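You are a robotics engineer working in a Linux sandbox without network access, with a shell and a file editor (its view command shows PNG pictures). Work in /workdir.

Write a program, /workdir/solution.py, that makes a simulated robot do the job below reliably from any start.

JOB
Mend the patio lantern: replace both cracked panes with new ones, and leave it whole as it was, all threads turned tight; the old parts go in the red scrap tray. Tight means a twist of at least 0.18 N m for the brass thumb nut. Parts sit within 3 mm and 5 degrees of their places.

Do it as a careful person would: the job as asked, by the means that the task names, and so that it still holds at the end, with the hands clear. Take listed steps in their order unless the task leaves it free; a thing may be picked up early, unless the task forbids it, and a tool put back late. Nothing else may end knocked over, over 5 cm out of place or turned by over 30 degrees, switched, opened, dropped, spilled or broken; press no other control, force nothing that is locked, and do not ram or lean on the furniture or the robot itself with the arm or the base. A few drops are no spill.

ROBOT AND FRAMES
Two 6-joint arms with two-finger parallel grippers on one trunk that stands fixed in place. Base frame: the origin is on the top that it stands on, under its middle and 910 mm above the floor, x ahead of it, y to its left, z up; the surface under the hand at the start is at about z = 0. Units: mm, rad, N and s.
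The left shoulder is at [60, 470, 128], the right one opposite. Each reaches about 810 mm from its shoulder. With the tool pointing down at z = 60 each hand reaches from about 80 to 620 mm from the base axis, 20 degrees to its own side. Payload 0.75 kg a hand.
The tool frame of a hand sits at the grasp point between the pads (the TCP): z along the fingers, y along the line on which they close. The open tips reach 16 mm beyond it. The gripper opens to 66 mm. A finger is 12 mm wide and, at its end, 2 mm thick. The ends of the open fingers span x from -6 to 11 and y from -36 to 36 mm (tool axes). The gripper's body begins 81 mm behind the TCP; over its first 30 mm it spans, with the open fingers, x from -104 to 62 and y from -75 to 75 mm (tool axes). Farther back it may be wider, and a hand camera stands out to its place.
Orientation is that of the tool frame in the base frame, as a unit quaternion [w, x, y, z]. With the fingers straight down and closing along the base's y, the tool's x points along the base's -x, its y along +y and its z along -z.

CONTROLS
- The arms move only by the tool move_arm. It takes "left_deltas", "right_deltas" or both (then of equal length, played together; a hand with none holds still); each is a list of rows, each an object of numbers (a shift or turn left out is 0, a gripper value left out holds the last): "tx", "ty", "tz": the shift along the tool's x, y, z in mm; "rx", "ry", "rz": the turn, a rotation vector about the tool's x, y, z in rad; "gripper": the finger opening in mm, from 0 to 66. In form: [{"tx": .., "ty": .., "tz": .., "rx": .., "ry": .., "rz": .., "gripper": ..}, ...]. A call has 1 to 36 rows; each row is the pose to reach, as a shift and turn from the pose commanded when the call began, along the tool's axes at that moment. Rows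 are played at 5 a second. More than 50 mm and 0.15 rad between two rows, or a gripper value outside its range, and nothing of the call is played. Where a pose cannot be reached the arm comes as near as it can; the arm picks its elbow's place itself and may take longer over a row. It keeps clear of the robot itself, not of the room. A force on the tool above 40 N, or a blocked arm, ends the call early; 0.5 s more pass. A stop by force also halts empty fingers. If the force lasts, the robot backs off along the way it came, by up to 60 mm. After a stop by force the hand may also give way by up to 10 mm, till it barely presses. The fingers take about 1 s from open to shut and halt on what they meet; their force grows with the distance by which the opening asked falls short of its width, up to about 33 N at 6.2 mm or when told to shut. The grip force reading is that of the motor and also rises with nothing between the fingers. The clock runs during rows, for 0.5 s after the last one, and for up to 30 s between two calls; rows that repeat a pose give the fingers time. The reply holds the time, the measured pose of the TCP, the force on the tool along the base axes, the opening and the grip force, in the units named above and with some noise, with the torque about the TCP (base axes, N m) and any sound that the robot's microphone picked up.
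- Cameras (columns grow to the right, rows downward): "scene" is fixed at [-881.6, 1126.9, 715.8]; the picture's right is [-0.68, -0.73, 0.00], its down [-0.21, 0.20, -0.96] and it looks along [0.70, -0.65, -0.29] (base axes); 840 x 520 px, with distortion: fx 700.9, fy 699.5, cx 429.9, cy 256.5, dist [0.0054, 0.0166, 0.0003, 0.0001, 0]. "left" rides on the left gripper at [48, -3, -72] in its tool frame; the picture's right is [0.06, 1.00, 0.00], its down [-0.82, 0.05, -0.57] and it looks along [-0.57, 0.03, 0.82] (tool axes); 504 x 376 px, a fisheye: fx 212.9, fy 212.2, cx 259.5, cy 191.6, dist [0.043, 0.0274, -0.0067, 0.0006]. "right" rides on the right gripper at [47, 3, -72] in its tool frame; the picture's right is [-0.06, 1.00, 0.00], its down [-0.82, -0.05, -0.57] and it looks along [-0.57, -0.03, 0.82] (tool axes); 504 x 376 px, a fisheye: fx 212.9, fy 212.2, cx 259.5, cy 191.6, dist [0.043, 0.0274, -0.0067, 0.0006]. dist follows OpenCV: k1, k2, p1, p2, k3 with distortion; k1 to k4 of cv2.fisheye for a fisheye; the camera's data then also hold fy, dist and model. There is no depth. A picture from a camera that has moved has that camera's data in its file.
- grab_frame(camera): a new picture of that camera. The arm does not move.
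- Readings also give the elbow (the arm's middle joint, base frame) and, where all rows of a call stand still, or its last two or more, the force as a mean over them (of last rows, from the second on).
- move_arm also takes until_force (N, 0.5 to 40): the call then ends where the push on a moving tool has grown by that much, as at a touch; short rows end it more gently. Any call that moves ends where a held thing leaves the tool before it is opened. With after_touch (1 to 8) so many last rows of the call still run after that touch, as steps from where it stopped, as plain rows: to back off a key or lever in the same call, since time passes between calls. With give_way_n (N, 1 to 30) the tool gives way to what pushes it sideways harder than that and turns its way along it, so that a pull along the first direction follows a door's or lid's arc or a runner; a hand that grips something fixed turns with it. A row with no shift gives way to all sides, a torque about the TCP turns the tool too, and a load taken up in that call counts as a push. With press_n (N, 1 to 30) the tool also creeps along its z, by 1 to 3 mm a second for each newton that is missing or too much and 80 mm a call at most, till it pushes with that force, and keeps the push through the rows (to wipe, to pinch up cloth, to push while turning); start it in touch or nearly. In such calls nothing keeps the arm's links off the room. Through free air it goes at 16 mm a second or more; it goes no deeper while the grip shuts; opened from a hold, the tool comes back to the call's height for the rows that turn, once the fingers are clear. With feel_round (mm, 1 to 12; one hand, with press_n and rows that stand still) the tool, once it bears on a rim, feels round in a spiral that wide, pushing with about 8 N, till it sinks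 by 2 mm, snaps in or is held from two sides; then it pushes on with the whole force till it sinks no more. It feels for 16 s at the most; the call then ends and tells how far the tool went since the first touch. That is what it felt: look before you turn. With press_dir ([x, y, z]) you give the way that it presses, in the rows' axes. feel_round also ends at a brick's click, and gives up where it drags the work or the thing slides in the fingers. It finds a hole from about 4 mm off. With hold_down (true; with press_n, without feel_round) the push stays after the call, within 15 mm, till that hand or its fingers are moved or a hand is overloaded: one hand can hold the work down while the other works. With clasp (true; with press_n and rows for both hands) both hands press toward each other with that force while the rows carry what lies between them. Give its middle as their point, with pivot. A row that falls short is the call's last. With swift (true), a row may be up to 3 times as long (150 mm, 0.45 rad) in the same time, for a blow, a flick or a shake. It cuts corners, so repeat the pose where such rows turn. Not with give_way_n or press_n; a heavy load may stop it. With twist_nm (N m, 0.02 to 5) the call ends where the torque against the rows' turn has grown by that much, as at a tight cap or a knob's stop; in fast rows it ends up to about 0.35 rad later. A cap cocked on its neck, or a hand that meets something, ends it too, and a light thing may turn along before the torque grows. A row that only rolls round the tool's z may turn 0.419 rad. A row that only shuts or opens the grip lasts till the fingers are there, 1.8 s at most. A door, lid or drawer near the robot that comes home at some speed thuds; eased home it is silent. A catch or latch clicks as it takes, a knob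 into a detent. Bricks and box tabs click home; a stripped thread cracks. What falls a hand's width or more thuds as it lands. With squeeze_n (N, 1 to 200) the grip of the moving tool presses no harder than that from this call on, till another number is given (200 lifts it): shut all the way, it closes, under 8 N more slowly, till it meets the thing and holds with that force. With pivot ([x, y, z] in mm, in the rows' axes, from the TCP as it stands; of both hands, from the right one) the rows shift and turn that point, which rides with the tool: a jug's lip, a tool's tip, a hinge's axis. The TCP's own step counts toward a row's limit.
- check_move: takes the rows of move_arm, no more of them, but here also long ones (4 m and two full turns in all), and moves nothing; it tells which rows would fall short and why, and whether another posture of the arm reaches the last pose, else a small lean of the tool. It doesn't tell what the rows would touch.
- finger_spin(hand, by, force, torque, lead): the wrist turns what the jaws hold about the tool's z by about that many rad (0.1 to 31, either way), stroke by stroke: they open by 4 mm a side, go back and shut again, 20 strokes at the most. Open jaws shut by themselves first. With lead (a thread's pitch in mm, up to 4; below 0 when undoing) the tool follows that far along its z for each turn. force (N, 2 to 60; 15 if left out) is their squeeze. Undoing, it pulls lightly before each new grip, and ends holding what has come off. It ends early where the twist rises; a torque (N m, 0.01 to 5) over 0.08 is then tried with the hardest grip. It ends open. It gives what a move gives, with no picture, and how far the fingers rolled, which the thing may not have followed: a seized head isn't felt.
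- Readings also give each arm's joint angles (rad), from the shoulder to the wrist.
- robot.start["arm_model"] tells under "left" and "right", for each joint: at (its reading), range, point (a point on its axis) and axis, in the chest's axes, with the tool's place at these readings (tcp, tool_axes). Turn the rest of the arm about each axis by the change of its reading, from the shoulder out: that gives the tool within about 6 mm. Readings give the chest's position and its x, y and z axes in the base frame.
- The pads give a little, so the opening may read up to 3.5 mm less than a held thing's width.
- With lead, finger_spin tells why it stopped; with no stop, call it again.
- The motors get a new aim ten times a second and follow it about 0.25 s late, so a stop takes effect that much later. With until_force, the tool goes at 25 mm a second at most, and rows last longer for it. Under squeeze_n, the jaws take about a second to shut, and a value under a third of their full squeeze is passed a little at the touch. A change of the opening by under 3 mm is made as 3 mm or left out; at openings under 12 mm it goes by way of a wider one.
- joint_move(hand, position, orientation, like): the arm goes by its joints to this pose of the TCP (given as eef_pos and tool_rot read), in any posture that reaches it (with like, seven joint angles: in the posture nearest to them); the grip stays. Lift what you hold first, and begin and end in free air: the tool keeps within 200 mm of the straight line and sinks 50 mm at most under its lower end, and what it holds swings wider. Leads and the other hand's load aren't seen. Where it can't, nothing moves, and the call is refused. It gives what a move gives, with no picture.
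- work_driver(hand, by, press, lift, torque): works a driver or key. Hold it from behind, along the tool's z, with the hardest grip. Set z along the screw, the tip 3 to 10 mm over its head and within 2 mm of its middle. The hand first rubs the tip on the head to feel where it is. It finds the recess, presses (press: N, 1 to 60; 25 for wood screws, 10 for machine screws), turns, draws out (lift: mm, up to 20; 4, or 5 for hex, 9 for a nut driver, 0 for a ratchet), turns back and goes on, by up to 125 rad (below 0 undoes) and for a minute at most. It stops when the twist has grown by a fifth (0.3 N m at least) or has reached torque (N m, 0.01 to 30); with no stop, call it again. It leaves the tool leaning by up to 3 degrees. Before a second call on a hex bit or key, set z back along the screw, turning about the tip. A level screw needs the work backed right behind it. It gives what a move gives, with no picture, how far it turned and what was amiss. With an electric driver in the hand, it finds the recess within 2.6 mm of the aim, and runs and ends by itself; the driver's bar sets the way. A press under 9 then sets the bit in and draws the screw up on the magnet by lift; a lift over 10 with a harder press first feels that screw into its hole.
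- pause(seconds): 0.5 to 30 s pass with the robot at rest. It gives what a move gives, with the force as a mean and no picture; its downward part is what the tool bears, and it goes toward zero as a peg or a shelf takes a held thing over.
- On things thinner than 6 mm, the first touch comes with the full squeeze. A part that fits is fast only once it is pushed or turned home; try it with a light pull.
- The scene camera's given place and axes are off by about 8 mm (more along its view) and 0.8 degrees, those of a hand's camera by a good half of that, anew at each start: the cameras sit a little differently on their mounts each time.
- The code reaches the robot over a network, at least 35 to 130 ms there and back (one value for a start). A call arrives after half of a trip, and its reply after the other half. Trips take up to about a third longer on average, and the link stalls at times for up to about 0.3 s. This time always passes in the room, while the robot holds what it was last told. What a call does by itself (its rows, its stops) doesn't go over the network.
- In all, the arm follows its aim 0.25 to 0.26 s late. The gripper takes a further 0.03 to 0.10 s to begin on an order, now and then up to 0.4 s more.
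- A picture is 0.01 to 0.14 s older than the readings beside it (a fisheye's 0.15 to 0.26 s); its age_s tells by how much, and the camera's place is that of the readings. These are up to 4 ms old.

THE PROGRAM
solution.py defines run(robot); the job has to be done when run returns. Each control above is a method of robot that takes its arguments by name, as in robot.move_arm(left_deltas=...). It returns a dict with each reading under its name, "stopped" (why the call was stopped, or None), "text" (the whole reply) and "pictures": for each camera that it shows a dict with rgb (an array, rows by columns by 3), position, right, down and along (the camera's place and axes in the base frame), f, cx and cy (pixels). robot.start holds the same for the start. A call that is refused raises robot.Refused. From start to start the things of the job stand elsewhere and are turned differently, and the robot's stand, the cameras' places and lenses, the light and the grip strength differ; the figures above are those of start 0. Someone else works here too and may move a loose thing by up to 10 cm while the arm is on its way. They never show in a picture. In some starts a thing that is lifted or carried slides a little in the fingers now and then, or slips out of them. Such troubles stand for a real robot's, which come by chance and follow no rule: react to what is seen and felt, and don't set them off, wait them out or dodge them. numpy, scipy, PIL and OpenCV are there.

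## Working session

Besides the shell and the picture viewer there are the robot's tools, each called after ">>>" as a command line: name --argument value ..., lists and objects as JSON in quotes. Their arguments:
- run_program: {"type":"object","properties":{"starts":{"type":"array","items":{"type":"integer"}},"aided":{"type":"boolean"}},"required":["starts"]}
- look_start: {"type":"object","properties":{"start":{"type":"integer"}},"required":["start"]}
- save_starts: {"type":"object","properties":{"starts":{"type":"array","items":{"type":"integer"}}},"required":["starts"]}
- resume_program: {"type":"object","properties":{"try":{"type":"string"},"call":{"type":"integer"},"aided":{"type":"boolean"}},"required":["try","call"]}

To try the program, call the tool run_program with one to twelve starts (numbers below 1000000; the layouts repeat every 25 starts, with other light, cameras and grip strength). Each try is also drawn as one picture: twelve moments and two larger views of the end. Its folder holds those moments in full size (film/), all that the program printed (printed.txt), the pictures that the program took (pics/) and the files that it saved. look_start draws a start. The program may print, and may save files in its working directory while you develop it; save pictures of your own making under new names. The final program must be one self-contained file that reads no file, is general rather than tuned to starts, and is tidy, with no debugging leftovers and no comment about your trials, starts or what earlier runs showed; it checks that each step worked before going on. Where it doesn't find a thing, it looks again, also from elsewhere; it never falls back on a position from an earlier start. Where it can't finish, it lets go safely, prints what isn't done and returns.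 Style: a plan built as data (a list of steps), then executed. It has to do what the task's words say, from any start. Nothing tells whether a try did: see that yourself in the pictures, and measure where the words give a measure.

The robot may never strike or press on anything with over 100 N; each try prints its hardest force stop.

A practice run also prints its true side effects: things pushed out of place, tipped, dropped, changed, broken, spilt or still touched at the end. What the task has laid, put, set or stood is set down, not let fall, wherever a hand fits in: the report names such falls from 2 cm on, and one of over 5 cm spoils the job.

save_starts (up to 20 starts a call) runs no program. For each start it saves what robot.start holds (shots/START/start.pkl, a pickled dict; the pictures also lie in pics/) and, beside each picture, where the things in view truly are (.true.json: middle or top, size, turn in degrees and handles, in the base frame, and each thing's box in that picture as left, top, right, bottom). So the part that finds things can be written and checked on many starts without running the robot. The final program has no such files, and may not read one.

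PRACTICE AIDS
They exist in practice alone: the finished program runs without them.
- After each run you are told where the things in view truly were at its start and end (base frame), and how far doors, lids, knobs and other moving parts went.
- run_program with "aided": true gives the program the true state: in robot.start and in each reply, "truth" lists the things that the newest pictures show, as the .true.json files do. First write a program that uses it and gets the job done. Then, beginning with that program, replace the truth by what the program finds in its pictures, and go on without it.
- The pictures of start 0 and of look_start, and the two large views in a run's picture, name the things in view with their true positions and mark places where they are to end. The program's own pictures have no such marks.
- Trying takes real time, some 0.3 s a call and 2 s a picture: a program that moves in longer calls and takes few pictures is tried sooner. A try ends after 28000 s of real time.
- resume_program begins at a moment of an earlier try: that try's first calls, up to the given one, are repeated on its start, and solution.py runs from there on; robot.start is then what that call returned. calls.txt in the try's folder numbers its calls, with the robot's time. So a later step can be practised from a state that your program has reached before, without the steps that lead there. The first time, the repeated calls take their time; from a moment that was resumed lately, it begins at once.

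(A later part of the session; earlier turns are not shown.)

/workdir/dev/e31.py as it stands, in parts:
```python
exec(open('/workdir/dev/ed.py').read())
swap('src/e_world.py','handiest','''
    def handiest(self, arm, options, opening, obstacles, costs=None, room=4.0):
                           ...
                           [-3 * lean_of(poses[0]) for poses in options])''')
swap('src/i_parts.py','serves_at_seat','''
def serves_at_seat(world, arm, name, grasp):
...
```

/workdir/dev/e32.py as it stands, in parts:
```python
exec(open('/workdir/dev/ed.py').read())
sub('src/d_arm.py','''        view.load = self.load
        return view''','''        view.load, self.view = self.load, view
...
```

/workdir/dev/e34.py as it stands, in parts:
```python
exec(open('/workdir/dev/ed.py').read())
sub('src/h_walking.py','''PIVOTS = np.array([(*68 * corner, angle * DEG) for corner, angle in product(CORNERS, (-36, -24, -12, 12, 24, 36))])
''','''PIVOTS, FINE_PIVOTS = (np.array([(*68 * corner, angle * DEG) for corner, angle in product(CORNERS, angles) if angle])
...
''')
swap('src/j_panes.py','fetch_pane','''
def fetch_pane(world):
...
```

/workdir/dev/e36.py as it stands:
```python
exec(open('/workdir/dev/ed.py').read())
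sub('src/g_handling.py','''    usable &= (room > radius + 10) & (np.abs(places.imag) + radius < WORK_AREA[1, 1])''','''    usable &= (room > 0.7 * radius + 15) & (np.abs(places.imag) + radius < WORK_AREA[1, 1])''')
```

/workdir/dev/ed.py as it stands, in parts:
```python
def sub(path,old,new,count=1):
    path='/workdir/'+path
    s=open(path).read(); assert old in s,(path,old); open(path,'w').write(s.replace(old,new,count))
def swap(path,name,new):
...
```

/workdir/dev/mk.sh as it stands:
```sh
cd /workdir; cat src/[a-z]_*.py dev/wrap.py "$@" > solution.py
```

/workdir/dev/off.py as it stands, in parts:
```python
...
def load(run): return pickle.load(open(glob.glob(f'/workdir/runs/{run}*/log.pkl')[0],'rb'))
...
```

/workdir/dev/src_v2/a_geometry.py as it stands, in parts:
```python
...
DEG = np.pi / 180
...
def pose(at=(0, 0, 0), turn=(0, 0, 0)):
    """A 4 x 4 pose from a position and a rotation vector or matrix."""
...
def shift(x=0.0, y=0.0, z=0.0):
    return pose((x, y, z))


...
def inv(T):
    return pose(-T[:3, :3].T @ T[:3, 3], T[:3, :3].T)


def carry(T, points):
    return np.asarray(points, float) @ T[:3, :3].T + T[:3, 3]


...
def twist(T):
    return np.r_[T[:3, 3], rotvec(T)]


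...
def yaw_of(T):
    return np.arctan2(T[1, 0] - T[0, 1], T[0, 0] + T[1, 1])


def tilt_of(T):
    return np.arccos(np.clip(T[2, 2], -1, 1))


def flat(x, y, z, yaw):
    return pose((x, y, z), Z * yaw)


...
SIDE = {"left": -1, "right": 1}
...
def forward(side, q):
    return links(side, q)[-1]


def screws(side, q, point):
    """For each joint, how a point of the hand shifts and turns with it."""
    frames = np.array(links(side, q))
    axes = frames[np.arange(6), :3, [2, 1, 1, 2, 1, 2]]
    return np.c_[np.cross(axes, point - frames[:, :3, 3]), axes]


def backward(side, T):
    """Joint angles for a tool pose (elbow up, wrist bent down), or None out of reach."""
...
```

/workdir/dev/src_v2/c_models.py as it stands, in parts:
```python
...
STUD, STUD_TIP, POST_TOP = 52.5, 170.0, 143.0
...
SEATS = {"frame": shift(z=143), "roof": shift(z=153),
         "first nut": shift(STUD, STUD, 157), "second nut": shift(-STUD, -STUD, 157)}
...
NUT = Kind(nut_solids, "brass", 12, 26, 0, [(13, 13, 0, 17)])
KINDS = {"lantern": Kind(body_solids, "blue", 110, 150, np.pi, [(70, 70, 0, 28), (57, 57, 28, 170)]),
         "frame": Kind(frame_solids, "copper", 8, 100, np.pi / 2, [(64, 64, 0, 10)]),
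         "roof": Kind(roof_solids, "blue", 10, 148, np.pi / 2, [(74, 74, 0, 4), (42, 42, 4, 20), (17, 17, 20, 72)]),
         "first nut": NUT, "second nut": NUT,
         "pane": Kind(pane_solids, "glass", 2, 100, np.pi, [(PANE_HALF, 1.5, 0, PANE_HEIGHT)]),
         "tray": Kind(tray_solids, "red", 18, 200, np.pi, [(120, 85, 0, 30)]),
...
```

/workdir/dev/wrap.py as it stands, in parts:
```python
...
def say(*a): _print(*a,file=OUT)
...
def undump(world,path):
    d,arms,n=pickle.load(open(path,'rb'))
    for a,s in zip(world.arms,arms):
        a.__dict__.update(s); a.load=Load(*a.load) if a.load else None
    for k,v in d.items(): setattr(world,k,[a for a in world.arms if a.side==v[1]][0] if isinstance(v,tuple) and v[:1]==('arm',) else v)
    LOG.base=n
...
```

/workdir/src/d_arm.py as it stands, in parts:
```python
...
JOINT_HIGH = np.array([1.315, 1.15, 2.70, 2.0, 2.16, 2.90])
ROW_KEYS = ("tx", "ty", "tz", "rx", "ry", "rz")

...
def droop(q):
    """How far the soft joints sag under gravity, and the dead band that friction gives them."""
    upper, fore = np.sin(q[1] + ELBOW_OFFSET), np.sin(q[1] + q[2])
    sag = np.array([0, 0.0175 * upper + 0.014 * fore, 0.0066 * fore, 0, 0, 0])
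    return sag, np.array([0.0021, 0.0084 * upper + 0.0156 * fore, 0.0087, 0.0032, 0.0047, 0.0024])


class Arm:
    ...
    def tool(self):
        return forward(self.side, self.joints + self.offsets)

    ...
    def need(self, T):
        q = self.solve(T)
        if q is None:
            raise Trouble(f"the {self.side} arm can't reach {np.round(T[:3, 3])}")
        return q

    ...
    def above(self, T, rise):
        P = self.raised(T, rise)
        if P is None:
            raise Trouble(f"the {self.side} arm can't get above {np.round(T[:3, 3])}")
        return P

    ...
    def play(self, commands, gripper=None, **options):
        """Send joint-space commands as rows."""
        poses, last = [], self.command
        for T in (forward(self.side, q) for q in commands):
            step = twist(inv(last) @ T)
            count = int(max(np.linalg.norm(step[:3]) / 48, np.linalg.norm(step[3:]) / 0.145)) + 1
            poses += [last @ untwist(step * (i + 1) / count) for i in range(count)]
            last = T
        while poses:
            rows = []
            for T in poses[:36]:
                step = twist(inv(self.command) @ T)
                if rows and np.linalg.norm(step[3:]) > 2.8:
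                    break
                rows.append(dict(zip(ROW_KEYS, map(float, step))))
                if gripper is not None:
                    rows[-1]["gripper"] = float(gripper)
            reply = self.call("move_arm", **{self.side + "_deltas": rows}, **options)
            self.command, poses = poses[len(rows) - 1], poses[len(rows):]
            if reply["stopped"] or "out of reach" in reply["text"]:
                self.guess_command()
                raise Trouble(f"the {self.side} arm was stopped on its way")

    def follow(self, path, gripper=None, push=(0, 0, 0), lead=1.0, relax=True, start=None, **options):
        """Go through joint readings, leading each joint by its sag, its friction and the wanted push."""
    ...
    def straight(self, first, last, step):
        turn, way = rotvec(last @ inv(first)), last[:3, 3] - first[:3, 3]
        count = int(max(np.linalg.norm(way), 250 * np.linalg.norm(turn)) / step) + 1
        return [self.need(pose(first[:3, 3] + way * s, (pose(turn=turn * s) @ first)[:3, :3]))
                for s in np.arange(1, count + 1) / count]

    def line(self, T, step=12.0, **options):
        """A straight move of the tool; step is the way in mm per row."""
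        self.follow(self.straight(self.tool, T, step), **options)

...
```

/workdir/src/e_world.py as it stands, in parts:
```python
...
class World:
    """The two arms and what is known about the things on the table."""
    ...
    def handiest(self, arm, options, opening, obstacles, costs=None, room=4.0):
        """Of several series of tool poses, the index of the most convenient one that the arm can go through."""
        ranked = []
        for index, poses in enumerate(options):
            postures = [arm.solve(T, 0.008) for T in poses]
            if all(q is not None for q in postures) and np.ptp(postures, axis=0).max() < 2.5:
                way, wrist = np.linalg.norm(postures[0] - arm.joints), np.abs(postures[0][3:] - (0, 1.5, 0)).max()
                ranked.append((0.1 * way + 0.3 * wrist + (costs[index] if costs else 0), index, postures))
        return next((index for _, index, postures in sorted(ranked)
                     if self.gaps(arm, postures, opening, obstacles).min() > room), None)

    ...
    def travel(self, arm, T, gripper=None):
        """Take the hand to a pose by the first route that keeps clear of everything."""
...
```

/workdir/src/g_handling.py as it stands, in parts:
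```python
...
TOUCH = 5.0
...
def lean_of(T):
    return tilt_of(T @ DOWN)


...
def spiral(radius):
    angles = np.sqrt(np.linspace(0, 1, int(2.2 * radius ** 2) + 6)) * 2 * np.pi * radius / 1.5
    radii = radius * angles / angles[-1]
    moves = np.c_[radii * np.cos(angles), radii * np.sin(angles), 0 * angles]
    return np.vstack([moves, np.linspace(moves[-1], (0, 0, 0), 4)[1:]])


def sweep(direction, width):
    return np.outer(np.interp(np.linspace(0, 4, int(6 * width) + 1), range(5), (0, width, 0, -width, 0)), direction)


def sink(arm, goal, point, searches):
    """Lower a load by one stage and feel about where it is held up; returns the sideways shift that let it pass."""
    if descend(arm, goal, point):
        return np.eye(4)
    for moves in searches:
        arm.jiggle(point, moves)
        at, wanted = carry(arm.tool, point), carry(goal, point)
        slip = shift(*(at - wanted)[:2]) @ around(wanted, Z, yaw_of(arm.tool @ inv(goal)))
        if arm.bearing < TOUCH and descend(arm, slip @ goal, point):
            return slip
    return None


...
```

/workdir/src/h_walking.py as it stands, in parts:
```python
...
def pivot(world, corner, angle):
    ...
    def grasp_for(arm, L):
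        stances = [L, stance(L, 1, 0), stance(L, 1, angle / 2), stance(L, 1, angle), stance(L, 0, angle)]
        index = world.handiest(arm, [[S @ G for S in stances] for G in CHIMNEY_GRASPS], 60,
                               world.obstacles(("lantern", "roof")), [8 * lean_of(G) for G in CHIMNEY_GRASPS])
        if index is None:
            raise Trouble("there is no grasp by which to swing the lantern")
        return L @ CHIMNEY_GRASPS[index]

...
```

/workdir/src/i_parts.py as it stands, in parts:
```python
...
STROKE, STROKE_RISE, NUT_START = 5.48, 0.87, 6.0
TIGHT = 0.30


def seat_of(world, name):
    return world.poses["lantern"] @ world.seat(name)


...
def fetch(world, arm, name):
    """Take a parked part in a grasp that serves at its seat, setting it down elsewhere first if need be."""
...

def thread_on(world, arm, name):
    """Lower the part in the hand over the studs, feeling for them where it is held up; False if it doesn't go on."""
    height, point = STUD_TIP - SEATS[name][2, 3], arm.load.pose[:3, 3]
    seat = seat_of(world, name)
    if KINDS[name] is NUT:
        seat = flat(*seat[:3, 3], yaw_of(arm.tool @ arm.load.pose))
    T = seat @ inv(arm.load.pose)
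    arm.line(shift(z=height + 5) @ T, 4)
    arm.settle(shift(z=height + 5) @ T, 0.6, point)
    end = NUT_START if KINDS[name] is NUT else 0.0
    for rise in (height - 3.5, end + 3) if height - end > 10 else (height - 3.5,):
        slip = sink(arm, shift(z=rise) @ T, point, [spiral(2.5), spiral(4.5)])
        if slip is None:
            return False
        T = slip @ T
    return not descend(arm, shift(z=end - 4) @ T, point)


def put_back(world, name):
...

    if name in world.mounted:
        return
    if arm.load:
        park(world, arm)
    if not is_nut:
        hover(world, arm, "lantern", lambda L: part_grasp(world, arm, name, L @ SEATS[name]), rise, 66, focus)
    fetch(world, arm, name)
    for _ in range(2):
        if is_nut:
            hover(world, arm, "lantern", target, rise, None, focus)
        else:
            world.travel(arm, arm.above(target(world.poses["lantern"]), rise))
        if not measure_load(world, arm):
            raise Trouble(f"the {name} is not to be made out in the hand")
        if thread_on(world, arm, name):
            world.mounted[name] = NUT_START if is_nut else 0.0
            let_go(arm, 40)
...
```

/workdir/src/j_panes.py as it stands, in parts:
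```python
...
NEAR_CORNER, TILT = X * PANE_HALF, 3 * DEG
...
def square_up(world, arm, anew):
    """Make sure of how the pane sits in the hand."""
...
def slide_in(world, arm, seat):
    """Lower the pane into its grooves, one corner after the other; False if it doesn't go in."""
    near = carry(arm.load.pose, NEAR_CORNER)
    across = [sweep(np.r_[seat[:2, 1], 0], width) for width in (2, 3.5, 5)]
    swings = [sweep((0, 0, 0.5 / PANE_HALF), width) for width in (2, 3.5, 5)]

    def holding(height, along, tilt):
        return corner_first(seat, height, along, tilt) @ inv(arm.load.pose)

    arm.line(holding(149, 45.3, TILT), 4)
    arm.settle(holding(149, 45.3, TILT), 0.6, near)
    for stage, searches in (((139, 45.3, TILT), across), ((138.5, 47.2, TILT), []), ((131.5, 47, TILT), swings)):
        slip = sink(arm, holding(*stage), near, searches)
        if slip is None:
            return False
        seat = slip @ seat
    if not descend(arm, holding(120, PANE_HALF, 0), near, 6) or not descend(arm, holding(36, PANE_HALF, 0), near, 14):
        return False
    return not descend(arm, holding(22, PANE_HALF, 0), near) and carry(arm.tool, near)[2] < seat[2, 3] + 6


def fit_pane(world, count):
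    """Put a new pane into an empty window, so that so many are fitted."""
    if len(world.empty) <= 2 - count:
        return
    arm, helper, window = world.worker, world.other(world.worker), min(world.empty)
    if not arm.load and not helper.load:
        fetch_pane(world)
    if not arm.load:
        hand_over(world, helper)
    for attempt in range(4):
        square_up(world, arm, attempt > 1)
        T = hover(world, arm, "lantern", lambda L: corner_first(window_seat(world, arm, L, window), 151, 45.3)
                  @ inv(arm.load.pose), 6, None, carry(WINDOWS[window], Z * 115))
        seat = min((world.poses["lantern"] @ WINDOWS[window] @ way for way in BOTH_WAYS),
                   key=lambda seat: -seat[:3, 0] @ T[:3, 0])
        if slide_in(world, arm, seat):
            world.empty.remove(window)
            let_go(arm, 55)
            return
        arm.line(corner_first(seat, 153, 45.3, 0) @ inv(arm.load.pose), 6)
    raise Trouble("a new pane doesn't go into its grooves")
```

```bash
cd /workdir && cat dev/show.py dev/off.py | head -70; python3 dev/show.py 027_start3 left 562 592
```

```text
exec(open('/workdir/dev/off.py').read())
run,side,a,b=sys.argv[1],sys.argv[2],int(sys.argv[3]),int(sys.argv[4]); base=int(sys.argv[5]) if len(sys.argv)>5 else 0
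C=pickle.load(open(glob.glob(f'/workdir/runs/{run}/log.pkl')[0],'rb'))
for i,(n,k,r) in enumerate(C):
    if a<=i+base<=b and side+'_eef_pos' in r:
        rows=k.get(side+'_deltas',[])
        l=rows[-1] if rows else {}
        print(i+base,n[:5],len(rows),' '.join(f'{a}={v:.1f}' for a,v in l.items() if abs(v)>0.05 or a=='gripper'),{a:v for a,v in k.items() if 'deltas' not in a and n=='move_arm'} or '','|',np.array(r[side+'_eef_pos']),'F',np.array(r[side+'_contact_force']),'Tz',r[side+'_torque'][2],'o',r[side+'_opening'],r[side+'_gripper_force'])
"offline harness: all of src + helpers"
import glob,pickle,sys,time
for f in sorted(glob.glob('/workdir/src/[a-z]_*.py')): exec(compile(open(f).read(),f,'exec'))
np.set_printoptions(precision=2,suppress=True,linewidth=190)
def load(run): return pickle.load(open(glob.glob(f'/workdir/runs/{run}*/log.pkl')[0],'rb'))
def P(T): return f'({T[0,3]:.1f},{T[1,3]:.1f},{T[2,3]:.1f} yaw {yaw_of(T)/DEG:.1f} tilt {tilt_of(T)/DEG:.1f})'
class Fake:
    def __init__(s,start): s.start=start
def undump(world,path):
    d,arms,*_=pickle.load(open(path,'rb'))
    for a,s in zip(world.arms,arms):
        a.__dict__.update(s); a.load=Load(*a.load) if a.load else None
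    for k,v in d.items(): setattr(world,k,[a for a in world.arms if a.side==v[1]][0] if isinstance(v,tuple) and v[:1]==('arm',) else v)
def world_of(run,name='survey.pkl',log=None):
    C=load(log or run); w=World(Fake(C[0][2])); undump(w,glob.glob(f'/workdir/runs/{run}*/{name}')[0]); return w,C
def views_of(w,C):
    last=None
    for i,(n,k,r) in enumerate(C):
        if 'left_eef_pos' in r: last=r
        if n=='grab_frame' and k['camera']!='scene':
            a=w.arms[k['camera']=='right']; keep=a.reply; a.reply=last
            v=View(r['pictures'][k['camera']]); v.arm,v.joints,v.opening,v.pose,v.tool,v.call=a,a.joints,a.opening,a.tool@a.mount,a.tool,i
            a.reply=keep; v.load=None; yield v
def draw(view,outs=(),scale=3,crop=None,extra=(),text=None):
    im=np.clip(view.rgb[...,::-1]*190,0,255).astype(np.uint8)
    im=cv2.resize(im,None,fx=scale,fy=scale,interpolation=cv2.INTER_CUBIC)
    Q=lambda p:tuple(int(v) for v in np.round(((p+0.5)*scale-0.5)*16))
    for o,T in outs:
        e=o.misfit(T)
        for p,r in zip(view.project(carry(T,o.points)),e):
            cv2.circle(im,Q(p),20,(0,255,0) if abs(r)<0.5 else (0,255,255) if abs(r)<1 else (0,0,255),-1,cv2.LINE_AA,4)
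    for p in extra: cv2.circle(im,Q(p),20,(255,0,255),-1,cv2.LINE_AA,4)
    if crop: im=im[int(crop[1]*scale):int(crop[3]*scale),int(crop[0]*scale):int(crop[2]*scale)].copy()
    if text: cv2.putText(im,str(text),(4,16),0,0.55,(0,255,255),2)
    return im
def grid(ims,cols,out='/workdir/dev/m.png'):
    ims=list(ims)
    while len(ims)%cols: ims.append(ims[0]*0)
    cv2.imwrite(out,np.vstack([np.hstack(ims[i:i+cols]) for i in range(0,len(ims),cols)]))
562 pause 0   | [297.5 124.6 226.8] F [ 2.  -0.6 -3.8] Tz 0.03 o 33.3 33.2
564 move_ 5 tx=-0.2 ty=1.1 tz=6.6  | [298.2 125.4 220.4] F [ 0.7 -0.4 -4.2] Tz 0.0 o 33.3 33.4
565 move_ 4 tx=0.3 ty=-0.1 tz=-0.8  | [297.3 127.2 221. ] F [-0.7  0.5 -3.6] Tz -0.02 o 33.3 33.1
566 move_ 4 tz=-0.2  | [297.3 126.  221.9] F [ 0.3 -1.7 -2.7] Tz 0.0 o 33.3 33.0
567 move_ 4 tx=0.2 ty=0.1 tz=0.1  | [297.2 126.5 222.1] F [ 0.6 -0.5 -2.6] Tz 0.0 o 33.3 33.0
568 move_ 4 tx=-0.2 tz=0.1  | [297.3 126.5 222.3] F [ 0.8 -0.3 -3.1] Tz 0.01 o 33.3 32.6
569 move_ 4 ty=0.2 tz=0.2  | [297.7 126.4 222.8] F [-0.1  1.  -3.9] Tz 0.0 o 33.3 32.9
570 move_ 4 ty=-0.1 tz=0.2  | [297.6 126.3 222.9] F [ 1.4 -2.1 -2. ] Tz 0.03 o 33.3 32.5
571 move_ 4 tz=0.1  | [297.1 126.8 223.2] F [-0.7  0.7 -3.1] Tz -0.01 o 33.3 33.1
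572 move_ 4 tx=-0.1 tz=0.1  | [297.3 126.4 223.3] F [ 1.  -2.7 -3. ] Tz 0.01 o 33.3 33.1
573 move_ 2 tx=0.8 ty=-0.2 tz=3.0  | [297.8 126.1 220.6] F [ 2.6 -3.5 -0.1] Tz -0.01 o 33.3 33.0
574 move_ 2 tx=-0.1 ty=0.1 tz=1.6  | [298.  125.6 219.8] F [ 2.4 -4.3 -0.3] Tz -0.02 o 33.3 33.0
575 move_ 2 tx=-0.1 ty=0.1 tz=1.6  | [297.7 125.7 218.5] F [ 2.  -4.1  2.1] Tz 0.02 o 33.3 32.8
576 move_ 2 tx=-0.1 ty=0.1 tz=1.6  | [297.7 125.7 218.5] F [ 2.2 -3.1  7.8] Tz 0.01 o 33.3 32.9
577 move_ 23   | [296.5 124.7 218.5] F [-0.3  0.1 -1.3] Tz 0.03 o 33.3 31.9
578 move_ 2 tx=-4.6 ty=0.1 tz=6.9  | [296.9 124.4 218.5] F [-3.9  7.2  0.9] Tz 0.02 o 33.3 32.8
579 move_ 2 tx=-1.0 ty=-0.6 tz=0.9  | [297.  124.2 218.7] F [-3.6  6.5  2.4] Tz 0.0 o 33.3 32.9
580 move_ 36 tx=-1.3 ty=-4.2 tz=0.2  | [295.8 122.5 218.3] F [-2.2  5.3  1.6] Tz 0.05 o 33.3 33.2
581 move_ 18 tx=1.3 ty=4.2 tz=-0.2  | [297.4 120.  218.4] F [-0.6  1.6  1.6] Tz -0.01 o 33.3 32.7
582 move_ 2 tx=-1.2 ty=-0.1 tz=-2.3  | [296.9 120.7 218.4] F [-3.8  4.6 -2.4] Tz 0.02 o 33.3 32.9
583 move_ 2 tx=-1.3 ty=-0.1 tz=0.2  | [296.9 120.7 218.4] F [-4.1  5.6 -1.2] Tz -0.03 o 33.3 33.4
584 move_ 2 tx=-1.3 ty=-0.1 tz=0.2  | [297.5 119.9 218.3] F [-4.7  7.2 -0.9] Tz -0.02 o 33.3 33.7
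585 move_ 2 tx=-1.2 ty=-0.1 tz=0.2  | [297.6 119.5 218.3] F [-2.1  4.   0.4] Tz 0.02 o 33.3 33.1
586 move_ 2 tx=-1.2 ty=-0.1 tz=0.2  | [297.7 119.2 218.4] F [-4.5  7.8  0.4] Tz 0.06 o 33.3 33.7
587 move_ 2 tx=3.5 ty=-0.7 tz=-2.2  | [297.8 119.1 218.3] F [ 2.  -1.   5.2] Tz 0.01 o 33.3 33.2
588 move_ 2 ty=0.1 tz=1.5  | [297.8 119.1 218.3] F [ 1.5 -1.3  8.6] Tz 0.07 o 33.3 32.8
589 move_ 9 tx=-0.5 ty=-1.3 tz=-28.1  | [298.6 116.6 235.2] F [ 3.1 -4.5  0.1] Tz 0.02 o 33.3 32.8
590 move_ 5 tx=8.2 ty=2.4 tz=5.8  | [297.9 125.1 229.3] F [ 0.7 -0.2 -3.4] Tz -0.01 o 33.3 32.7
591 pause 0   | [297.9 125.1 229.5] F [ 0.3  0.  -3.7] Tz -0.02 o 33.3 33.0
```

```bash
cd /workdir && cat > dev/p_trim.py <<'EOF'
def steering(self, point, moves):
    used = [0, 4, 5]
    gain = screws(self.side, self.joints + self.offsets, carry(self.tool, point))[used][:, [0, 1, 5]]
    turns = np.zeros((len(moves), 6))
    turns[:, used] = np.asarray(moves) @ np.linalg.inv(gain)
    return turns
def desc(arm,goal,point,gain,n=6):
    last=arm.aim
    stops=arm.straight(last,goal,1.6)
    trim=np.zeros(6); first=arm.need(last); out=[]
    for q in stops:
        e=carry(goal,point)-carry(arm.tool,point); y=yaw_of(goal@inv(arm.tool))
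        trim=trim+gain*steering(arm,point,[(e[0],e[1],y)])[0]
        arm.follow(np.linspace(first,q+trim,3)[1:],relax=False,start=first); first=q+trim
        e=carry(arm.tool,point)-carry(goal,point)
        out.append(f'{e[0]:5.1f}{e[1]:5.1f}{yaw_of(arm.tool@inv(goal))/DEG:5.1f}|')
    return ''.join(out)+f' z {e[2]:.1f} tilt {tilt_of(arm.tool@inv(goal))/DEG:.1f}'
def main(robot):
    w=World(robot); undump(w,'/workdir/runs/027_start3/step12.pkl')
    arm,name=w.worker,'roof'
    fetch(w,arm,name)
    point=arm.load.pose[:3,3]
    for xy in ((300,122),(240,60),(340,260),(200,150),(370,130)):
        for settle,gain in ((1,0),(0,0.5),(0,0.9),(1,0.6)):
            T=flat(*xy,185,55*DEG)@inv(arm.load.pose)
            w.travel(arm,arm.above(T,22))
            arm.line(shift(z=8.5 if settle else 11)@T,4)
            m=arm.settle(shift(z=8.5)@T,0.6,point) if settle else 0
            say(xy,settle,gain,f'{m:.1f}',desc(arm,T,point,gain))
EOF
sh dev/mk.sh dev/p_trim.py
```

```text
(no output)
```

>>> resume_program --try "027_start3" --call 537 --aided true

```text
start 3: the program ran to its end; ended at 1393 s after 262 calls; force stops 0; side effects: lantern roof is still touched; picture: runs/031_start3/film.png
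truly, at the start (base frame, mm): patio lantern middle [299.0, 124.0, 85.0], turned 56.0 degrees; lantern pane middle [204.0, -126.0, 65.0], turned 63.0 degrees; lantern pane middle [157.0, -102.0, 65.0], turned 63.0 degrees; lantern pane middle [257.0, 153.0, 85.0], turned 56.0 degrees; lantern pane middle [270.0, 83.0, 85.0], turned 146.0 degrees; lantern frame middle [299.0, 124.0, 148.0], turned 56.0 degrees; lantern roof middle [299.0, 124.0, 189.0], turned 56.0 degrees; brass thumb nut middle [312.0, 51.0, 165.0], turned 56.0 degrees; brass thumb nut middle [285.0, 197.0, 165.0], turned 56.0 degrees; cracked pane middle [340.0, 96.0, 85.0], turned 56.0 degrees; cracked pane middle [327.0, 166.0, 85.0], turned 146.0 degrees; scrap tray top [258.0, 392.0, 4.0], turned 54.0 degrees; red scrap tray middle [258.0, 392.0, 15.0], turned 54.0 degrees
truly, at the end (base frame, mm): patio lantern middle [299.0, 124.0, 85.0], turned 56.0 degrees; lantern pane middle [327.0, 165.0, 85.0], turned 146.0 degrees; lantern pane middle [340.0, 95.0, 85.0], turned 56.0 degrees; lantern pane middle [257.0, 153.0, 85.0], turned 56.0 degrees; lantern pane middle [270.0, 83.0, 85.0], turned 146.0 degrees; lantern frame middle [299.0, 123.0, 148.0], turned 56.0 degrees; lantern roof middle [367.0, 131.0, 217.0], turned 56.0 degrees; brass thumb nut middle [313.0, 540.0, 9.0], turned 39.0 degrees; brass thumb nut middle [374.0, 502.0, 9.0], turned 35.0 degrees; cracked pane middle [244.0, 363.0, 6.0], turned 153.0 degrees; cracked pane middle [275.0, 416.0, 8.0], turned 148.0 degrees; scrap tray top [258.0, 392.0, 4.0], turned 54.0 degrees; red scrap tray middle [258.0, 392.0, 15.0], turned 54.0 degrees; pane block middle [181.0, -114.0, 17.0], turned 63.0 degrees; lolly stand middle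 [380.0, 100.0, -158.0], turned 90.0 degrees
```

```bash
cd /workdir && cut -c1-330 runs/031_start3/out.txt
```

```text
[544 t1051] recognise left roof (380.9,679.8,-1.3 yaw 149.6 tilt 0.3) q 1.00 n 193 <lantern roof [372.0, 680.0, 36.0] 150.0 0> 
[551 t1063] approach left roof at (380.9,679.8,44.0 yaw 14.6 tilt 0.0) err [-1.6  -1.49 -0.48 -0.   -0.19  0.23] q [ 0.6   0.24  1.89 -0.05  1.04  0.26] 
[552 t1065] seize left roof F [-1.6 -1.  -0.3] o 33.3 
(300, 122) 1 0 1.2   0.0 -1.9 -0.2| -0.3 -1.6 -0.1| -0.3 -1.5 -0.1| -0.4 -1.5 -0.2| -0.3 -2.0 -0.2| -0.0 -1.6 -0.2| z 0.6 tilt 0.2
(300, 122) 0 0.5 0.0  -0.6 -1.1 -0.3|  0.1 -0.5 -0.3|  0.5 -0.2  0.3| -0.4 -0.3 -0.3| -0.2 -0.0  0.1|  0.0 -0.0  0.1|  0.0 -0.0  0.1| z -1.8 tilt 0.7
(300, 122) 0 0.9 0.0  -0.4 -0.3  0.2| -0.2 -0.2  0.1|  0.1 -0.2 -0.2| -0.5  0.0 -0.1| -0.1 -0.0 -0.1|  0.1  0.2 -0.1|  0.4  0.2 -0.1| z -1.5 tilt 0.5
(300, 122) 1 0.6 0.2   0.2 -0.7 -0.2|  0.2 -1.1 -0.2| -0.1 -0.6  0.3| -0.9 -0.4 -0.3| -0.4 -0.0  0.1| -0.2 -0.2  0.1| z -2.5 tilt 0.2
(240, 60) 1 0 0.9  -0.4 -0.8 -0.0| -0.3 -1.3 -0.1| -0.5 -0.7 -0.2| -0.2 -1.3 -0.2| -0.2 -0.7 -0.2| -0.3 -1.2 -0.2| z -0.3 tilt 0.1
(240, 60) 0 0.5 0.0  -0.1 -1.0 -0.3| -0.5 -0.5 -0.1| -0.0 -0.6 -0.0| -0.2 -0.6 -0.0|  0.4 -0.1 -0.0|  0.3 -0.0 -0.0|  0.4  0.1 -0.1| z -5.0 tilt 0.9
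(240, 60) 0 0.9 0.0  -0.2 -0.3 -0.2|  0.6 -0.2  0.3| -0.7 -0.4 -0.2| -0.1 -0.3 -0.1|  0.3 -0.4  0.1| -0.1 -0.3  0.1| -0.2 -0.1  0.0| z -1.3 tilt 0.5
(240, 60) 1 0.6 1.4   0.3 -1.7 -0.1|  0.0 -0.6 -0.2| -0.1 -0.4 -0.2| -0.1 -0.0 -0.1| -0.2 -0.1 -0.0|  0.0 -0.3 -0.0| z -0.6 tilt 0.3
(340, 260) 1 0 0.9   0.7 -2.1 -0.1|  0.1 -1.8 -0.1|  0.3 -2.0 -0.1|  0.2 -1.8 -0.0|  0.1 -1.6 -0.0|  0.3 -1.7 -0.0| z 1.4 tilt 0.2
(340, 260) 0 0.5 0.0   0.6 -1.4 -0.2| -0.5 -0.4 -0.2|  0.2  0.1  0.1| -0.3  0.1  0.1|  0.1 -0.8 -0.3| -0.0  0.3  0.1|  0.2  0.2  0.1| z -0.3 tilt 0.1
(340, 260) 0 0.9 0.0   0.3  0.2  0.0|  0.1  0.2  0.0| -0.7  0.4  0.0| -0.1 -0.3 -0.0|  0.1 -0.4 -0.0|  0.8  0.2 -0.0|  0.2  0.2 -0.1| z -0.9 tilt 0.1
(340, 260) 1 0.6 1.1   0.8 -0.1 -0.1|  0.7 -0.6 -0.1|  0.3 -0.2 -0.1|  0.0 -0.0 -0.1| -0.1 -0.4 -0.1| -0.2 -0.3 -0.1| z -0.3 tilt 0.2
(200, 150) 1 0 0.3   0.2 -0.8  0.1|  0.3 -1.1 -0.3|  0.2 -0.9 -0.4| -0.0 -0.9 -0.4|  0.1 -1.3 -0.4|  0.3 -0.9 -0.4| z 0.3 tilt 0.2
(200, 150) 0 0.5 0.0  -0.3 -1.1 -0.2| -0.3 -0.9 -0.2|  0.4  0.5 -0.1|  0.3  0.4  0.2|  0.3 -0.4 -0.1| -0.2  0.1 -0.1| -0.2  0.1 -0.1| z -0.9 tilt 0.3
(200, 150) 0 0.9 0.0  -0.7  0.8 -0.1| -0.5  0.3 -0.1|  0.4 -1.0  0.1|  0.6 -0.6  0.1|  0.0  0.5  0.0| -0.3 -0.2  0.0| -0.4 -0.0  0.0| z -1.0 tilt 0.3
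(200, 150) 1 0.6 0.8  -0.2 -0.4 -0.1| -0.4 -0.0  0.1|  0.3 -0.2  0.1|  0.2 -0.2 -0.4|  0.4 -0.1  0.1| -0.4 -0.4  0.1| z -0.0 tilt 0.1
(370, 130) 1 0 1.3   0.2 -1.1 -0.2|  0.7 -1.6 -0.3|  0.7 -1.8 -0.3|  0.7 -1.9 -0.3|  1.0 -2.2 -0.3|  0.3 -1.7 -0.3| z -2.7 tilt 0.1
(370, 130) 0 0.5 0.0   0.6 -1.8 -0.1| -0.1 -0.6 -0.1|  0.1 -0.6 -0.1| -0.4  0.1 -0.1| -0.2  0.0 -0.1| -0.5 -0.2  0.3|  0.2  0.1  0.2| z -6.7 tilt 0.8
(370, 130) 0 0.9 0.0  -0.6  0.2 -0.1|  0.0 -0.4 -0.1|  0.2 -0.4  0.1|  0.3 -0.3 -0.0| -0.0 -0.0 -0.2| -0.4  0.2  0.1|  0.3 -0.2  0.1| z -6.1 tilt 0.8
(370, 130) 1 0.6 1.1   0.1 -0.5 -0.1|  0.1 -0.6 -0.2| -0.2 -0.7 -0.2| -0.1 -0.1 -0.0| -0.0 -0.2  0.1| -0.1 -0.1  0.1| z -1.2 tilt 0.3
```

```bash
cd /workdir && rm -rf dev/src_v3 && cp -r src dev/src_v3 && python3 - <<'EOF'
import sys; sys.path.insert(0,'dev')
from ed import *
sub('src/d_arm.py','''        for T in (forward(self.side, q) for q in commands):
            step = twist(inv(last) @ T)''','''        for q in commands:
            T = forward(self.side, [SIDE[self.side] * min(SIDE[self.side] * q[0], WAIST_END), *q[1:]])
            step = twist(inv(last) @ T)''')
sub('src/d_arm.py','''ROW_KEYS =''','''WAIST_END = 1.342
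ROW_KEYS =''')
swap('src/d_arm.py','jiggle','''
    def steering(self, point, moves):
        """The turns of waist and wrist, which stick least, that shift a point of the tool by (x, y, yaw) moves."""
        used = [0, 4, 5]
        gain = screws(self.side, self.joints + self.offsets, carry(self.tool, point))[used][:, [0, 1, 5]]
        return np.asarray(moves) @ np.linalg.inv(gain) @ np.eye(6)[used]

    def jiggle(self, point, moves):
        """Shift a point of the tool about with waist and wrist alone, so that the push stays."""
        base, turns = backward(self.side, self.command), self.steering(point, moves)
        ways = np.clip(np.diff(turns, axis=0, prepend=0 * turns[:1]) / 0.0003, -1, 1)
        self.play([*(base + turns + droop(base)[1] * ways), base + turns[-1]])
''')
swap('src/g_handling.py','descend','''
def descend(arm, goal, point=(0, 0, 0), stride=1.6, steer=False):
    """Go down by strides until a point of the tool is at its height in the goal; False if the load bears before.

    With steer, the point is kept right over its goal until it is about to touch."""
    height, last = carry(goal, point)[2], arm.aim
    goal = shift(z=min(carry(last, point)[2] - height, 0)) @ goal
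    stops, first, trim = arm.straight(last, goal, stride), arm.need(last), np.zeros(6)
    for count, q in enumerate(stops + [arm.need(shift(z=-1.4 * k) @ goal) for k in range(1, 5)], 1):
        at = carry(arm.tool, point)
        if steer and at[2] > height + 5:
            trim += 0.7 * arm.steering(point, [*(carry(goal, point) - at)[:2], yaw_of(goal @ inv(arm.tool))])
        arm.follow(np.linspace(first, q + trim, 3 + int(stride / 6))[1:], relax=False, start=first)
        first = q + trim
        if arm.bearing > TOUCH:
            return False
        if (steer or count >= len(stops)) and carry(arm.tool, point)[2] < height + 0.8:
            return True
    return False
''')
sub('src/g_handling.py','''def sink(arm, goal, point, searches):''','''def sink(arm, goal, point, searches, steer=False):''')
sub('src/g_handling.py','''    if descend(arm, goal, point):
        return np.eye(4)''','''    if descend(arm, goal, point, steer=steer):
        return np.eye(4)''')
swap('src/i_parts.py','thread_on','''
def thread_on(world, arm, name, offset):
    """Lower the part in the hand over the studs, feeling for them where it is held up; False if it doesn't go on."""
    height, point = STUD_TIP - SEATS[name][2, 3], arm.load.pose[:3, 3]
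    seat = seat_of(world, name)
    if KINDS[name] is NUT:
        seat = flat(*seat[:3, 3], yaw_of(arm.tool @ arm.load.pose))
    T = shift(*offset) @ seat @ inv(arm.load.pose)
    arm.line(shift(z=height + 11) @ T, 4)
    end = NUT_START if KINDS[name] is NUT else 0.0
    for stage, rise in enumerate((height - 3.5, end + 3) if height - end > 10 else (height - 3.5,)):
        slip = sink(arm, shift(z=rise) @ T, point, [spiral(2.5)] * (stage + 1), steer=stage == 0)
        if slip is None:
            return False
        T = slip @ T
    return not descend(arm, shift(z=end - 4) @ T, point)
''')
sub('src/i_parts.py','''    for _ in range(2):
        if is_nut:''','''    for offset in AIMS:
        if is_nut:''')
sub('src/i_parts.py','''thread_on(world, arm, name):
            world''','''thread_on(world, arm, name, offset):
            world''')
sub('src/i_parts.py','''TIGHT = 0.30
''','''TIGHT = 0.30
AIMS = [(0, 0)] + [(1.8 * np.cos(angle), 1.8 * np.sin(angle)) for angle in np.array([0, 2, 4, 1, 3, 5]) * np.pi / 3]
''')
sub('src/j_panes.py','''    arm.line(holding(149, 45.3, TILT), 4)
    arm.settle(holding(149, 45.3, TILT), 0.6, near)
''','''    arm.line(holding(153, 45.3, TILT), 4)
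''')
sub('src/j_panes.py','''sink(arm, holding(*stage), near, searches)''','''sink(arm, holding(*stage), near, searches, steer=searches is across)''')
sub('src/j_panes.py','''sweep(np.r_[seat[:2, 1], 0], width) for width in (2, 3.5, 5)]''','''sweep(np.r_[seat[:2, 1], 0], width) for width in (2, 3.5)]''')
sub('src/j_panes.py','''    for attempt in range(4):
        square_up(world, arm, attempt > 1)''','''    for attempt, offset in enumerate((0, 0.9, -0.9, 0, 1.8, -1.8)):
        square_up(world, arm, attempt == 3)''')
sub('src/j_panes.py','''        if slide_in(world, arm, seat):''','''        if slide_in(world, arm, seat @ shift(y=offset)):''')
sub('src/e_world.py','''                ranked.append((0.1 * way + 0.3 * wrist + (costs[index] if costs else 0), index, postures))''','''                waist = max(max(SIDE[arm.side] * q[0] for q in postures) - 1.26, 0)
                ranked.append((0.1 * way + 0.3 * wrist + 20 * waist + (costs[index] if costs else 0), index, postures))''')
sub('src/h_walking.py','[8 * lean_of(G) for G','[4 * lean_of(G) for G')
EOF
sh dev/mk.sh dev/full.py && python3 -c "import solution" && cat dev/t24.py | head -50
```

```text
exec(open('/workdir/dev/t21.py').read().split("def apply")[0])
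rng=np.random.default_rng(int(sys.argv[1]))
count=[0]
def pivot(w,c,an):
    count[0]+=1
    w.home=w.poses['lantern'] if w.home is None else w.home
    w.poses['lantern']=w.poses['lantern']@around(c,Z,an)@flat(*rng.normal(0,2,2),0,rng.normal(0,1.2*DEG))
JIT=int(sys.argv[2]); quiet=JIT>0
Ls[15]['block']=[214,-116,75]
for s in range(25):
    w=layout(s); t=time.time()
    while JIT:
        w=layout(s)
        for n in ('lantern','block','tray'): w.poses[n]=pose((*rng.uniform(-JIT,JIT,2),0))@w.poses[n]@about(Z,rng.uniform(-1,1)*(3.14 if n=='lantern' else 0.3))
        if clearance(w,*(np.array([v]) for v in planar(w.poses['lantern'])))[0]>25: break
    pass; L0=w.poses['lantern']; out=[]; count[0]=0
    w.cracked={int(k) for k in rng.permutation(4)[:2]}
    try:
        a,miss=choose_worker(w); n0=len(plan_walk(w,miss)); walk(w,miss); n1=count[0]; L=w.poses['lantern']
        for n in ('first nut','second nut','roof','frame'):
            G=NUT_PART.grasps[0] if 'nut' in n else inv(seat_of(w,n))@part_grasp(w,a,n,seat_of(w,n))
            del w.mounted[n]; a.load=as_load(n,inv(G)); T=free_place(w,a); w.poses[n]=T@a.load.pose; a.load=None; out.append(w.poses[n][:2,3].round())
        for k in w.cracked: window_seat(w,a,L,k)
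        ok=[block_grasp(w,a,w.poses['block'],k) is not None for k in (0,1)]
        lay=[tray_laying(w,b,1) is not None for b in (a,w.other(a))]
        a.load=as_load('pane',inv(PANE_GRASP)); out.append((free_place(w,a)@a.load.pose)[:2,3].round()); a.load=None
        bad=[]
        for n in ('frame','roof','first nut','second nut'):
            T=part_grasp(w,a,n,w.poses[n]); 
            if not serves_at_seat(w,a,n,inv(w.poses[n])@T): bad.append(n+'!')
            T0=w.poses[n]; k=0
            for an in np.arange(0,360,60)*DEG:
                w.poses[n]=shift(95*np.cos(an),95*np.sin(an))@T0
                if min(box_gap(w.poses[n][:3,3]+Z,T_,h) for T_,h in w.obstacles((n,))[1:])<KINDS[n].hull[0][0]+10: continue
                try: part_grasp(w,a,n,w.poses[n])
                except Trouble: k+=1
            if k: bad.append(f'{n}:{k}')
            del w.poses[n]; w.mounted[n]=0.0
        walk_home(w)
        if not quiet or not all(ok) or not any(lay) or max(n1,count[0]-n1)>5 or any('!' in b for b in bad): print(s,a.side[0],n0,n1,count[0]-n1,L[:2,3].round(),*out,''.join(str(int(v)) for v in ok+lay),bad,round(time.time()-t))
    except Trouble as e: print(s,out,'TROUBLE',e,w.cracked,{n:P(T) for n,T in w.poses.items() if n in MIDDLE})
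```

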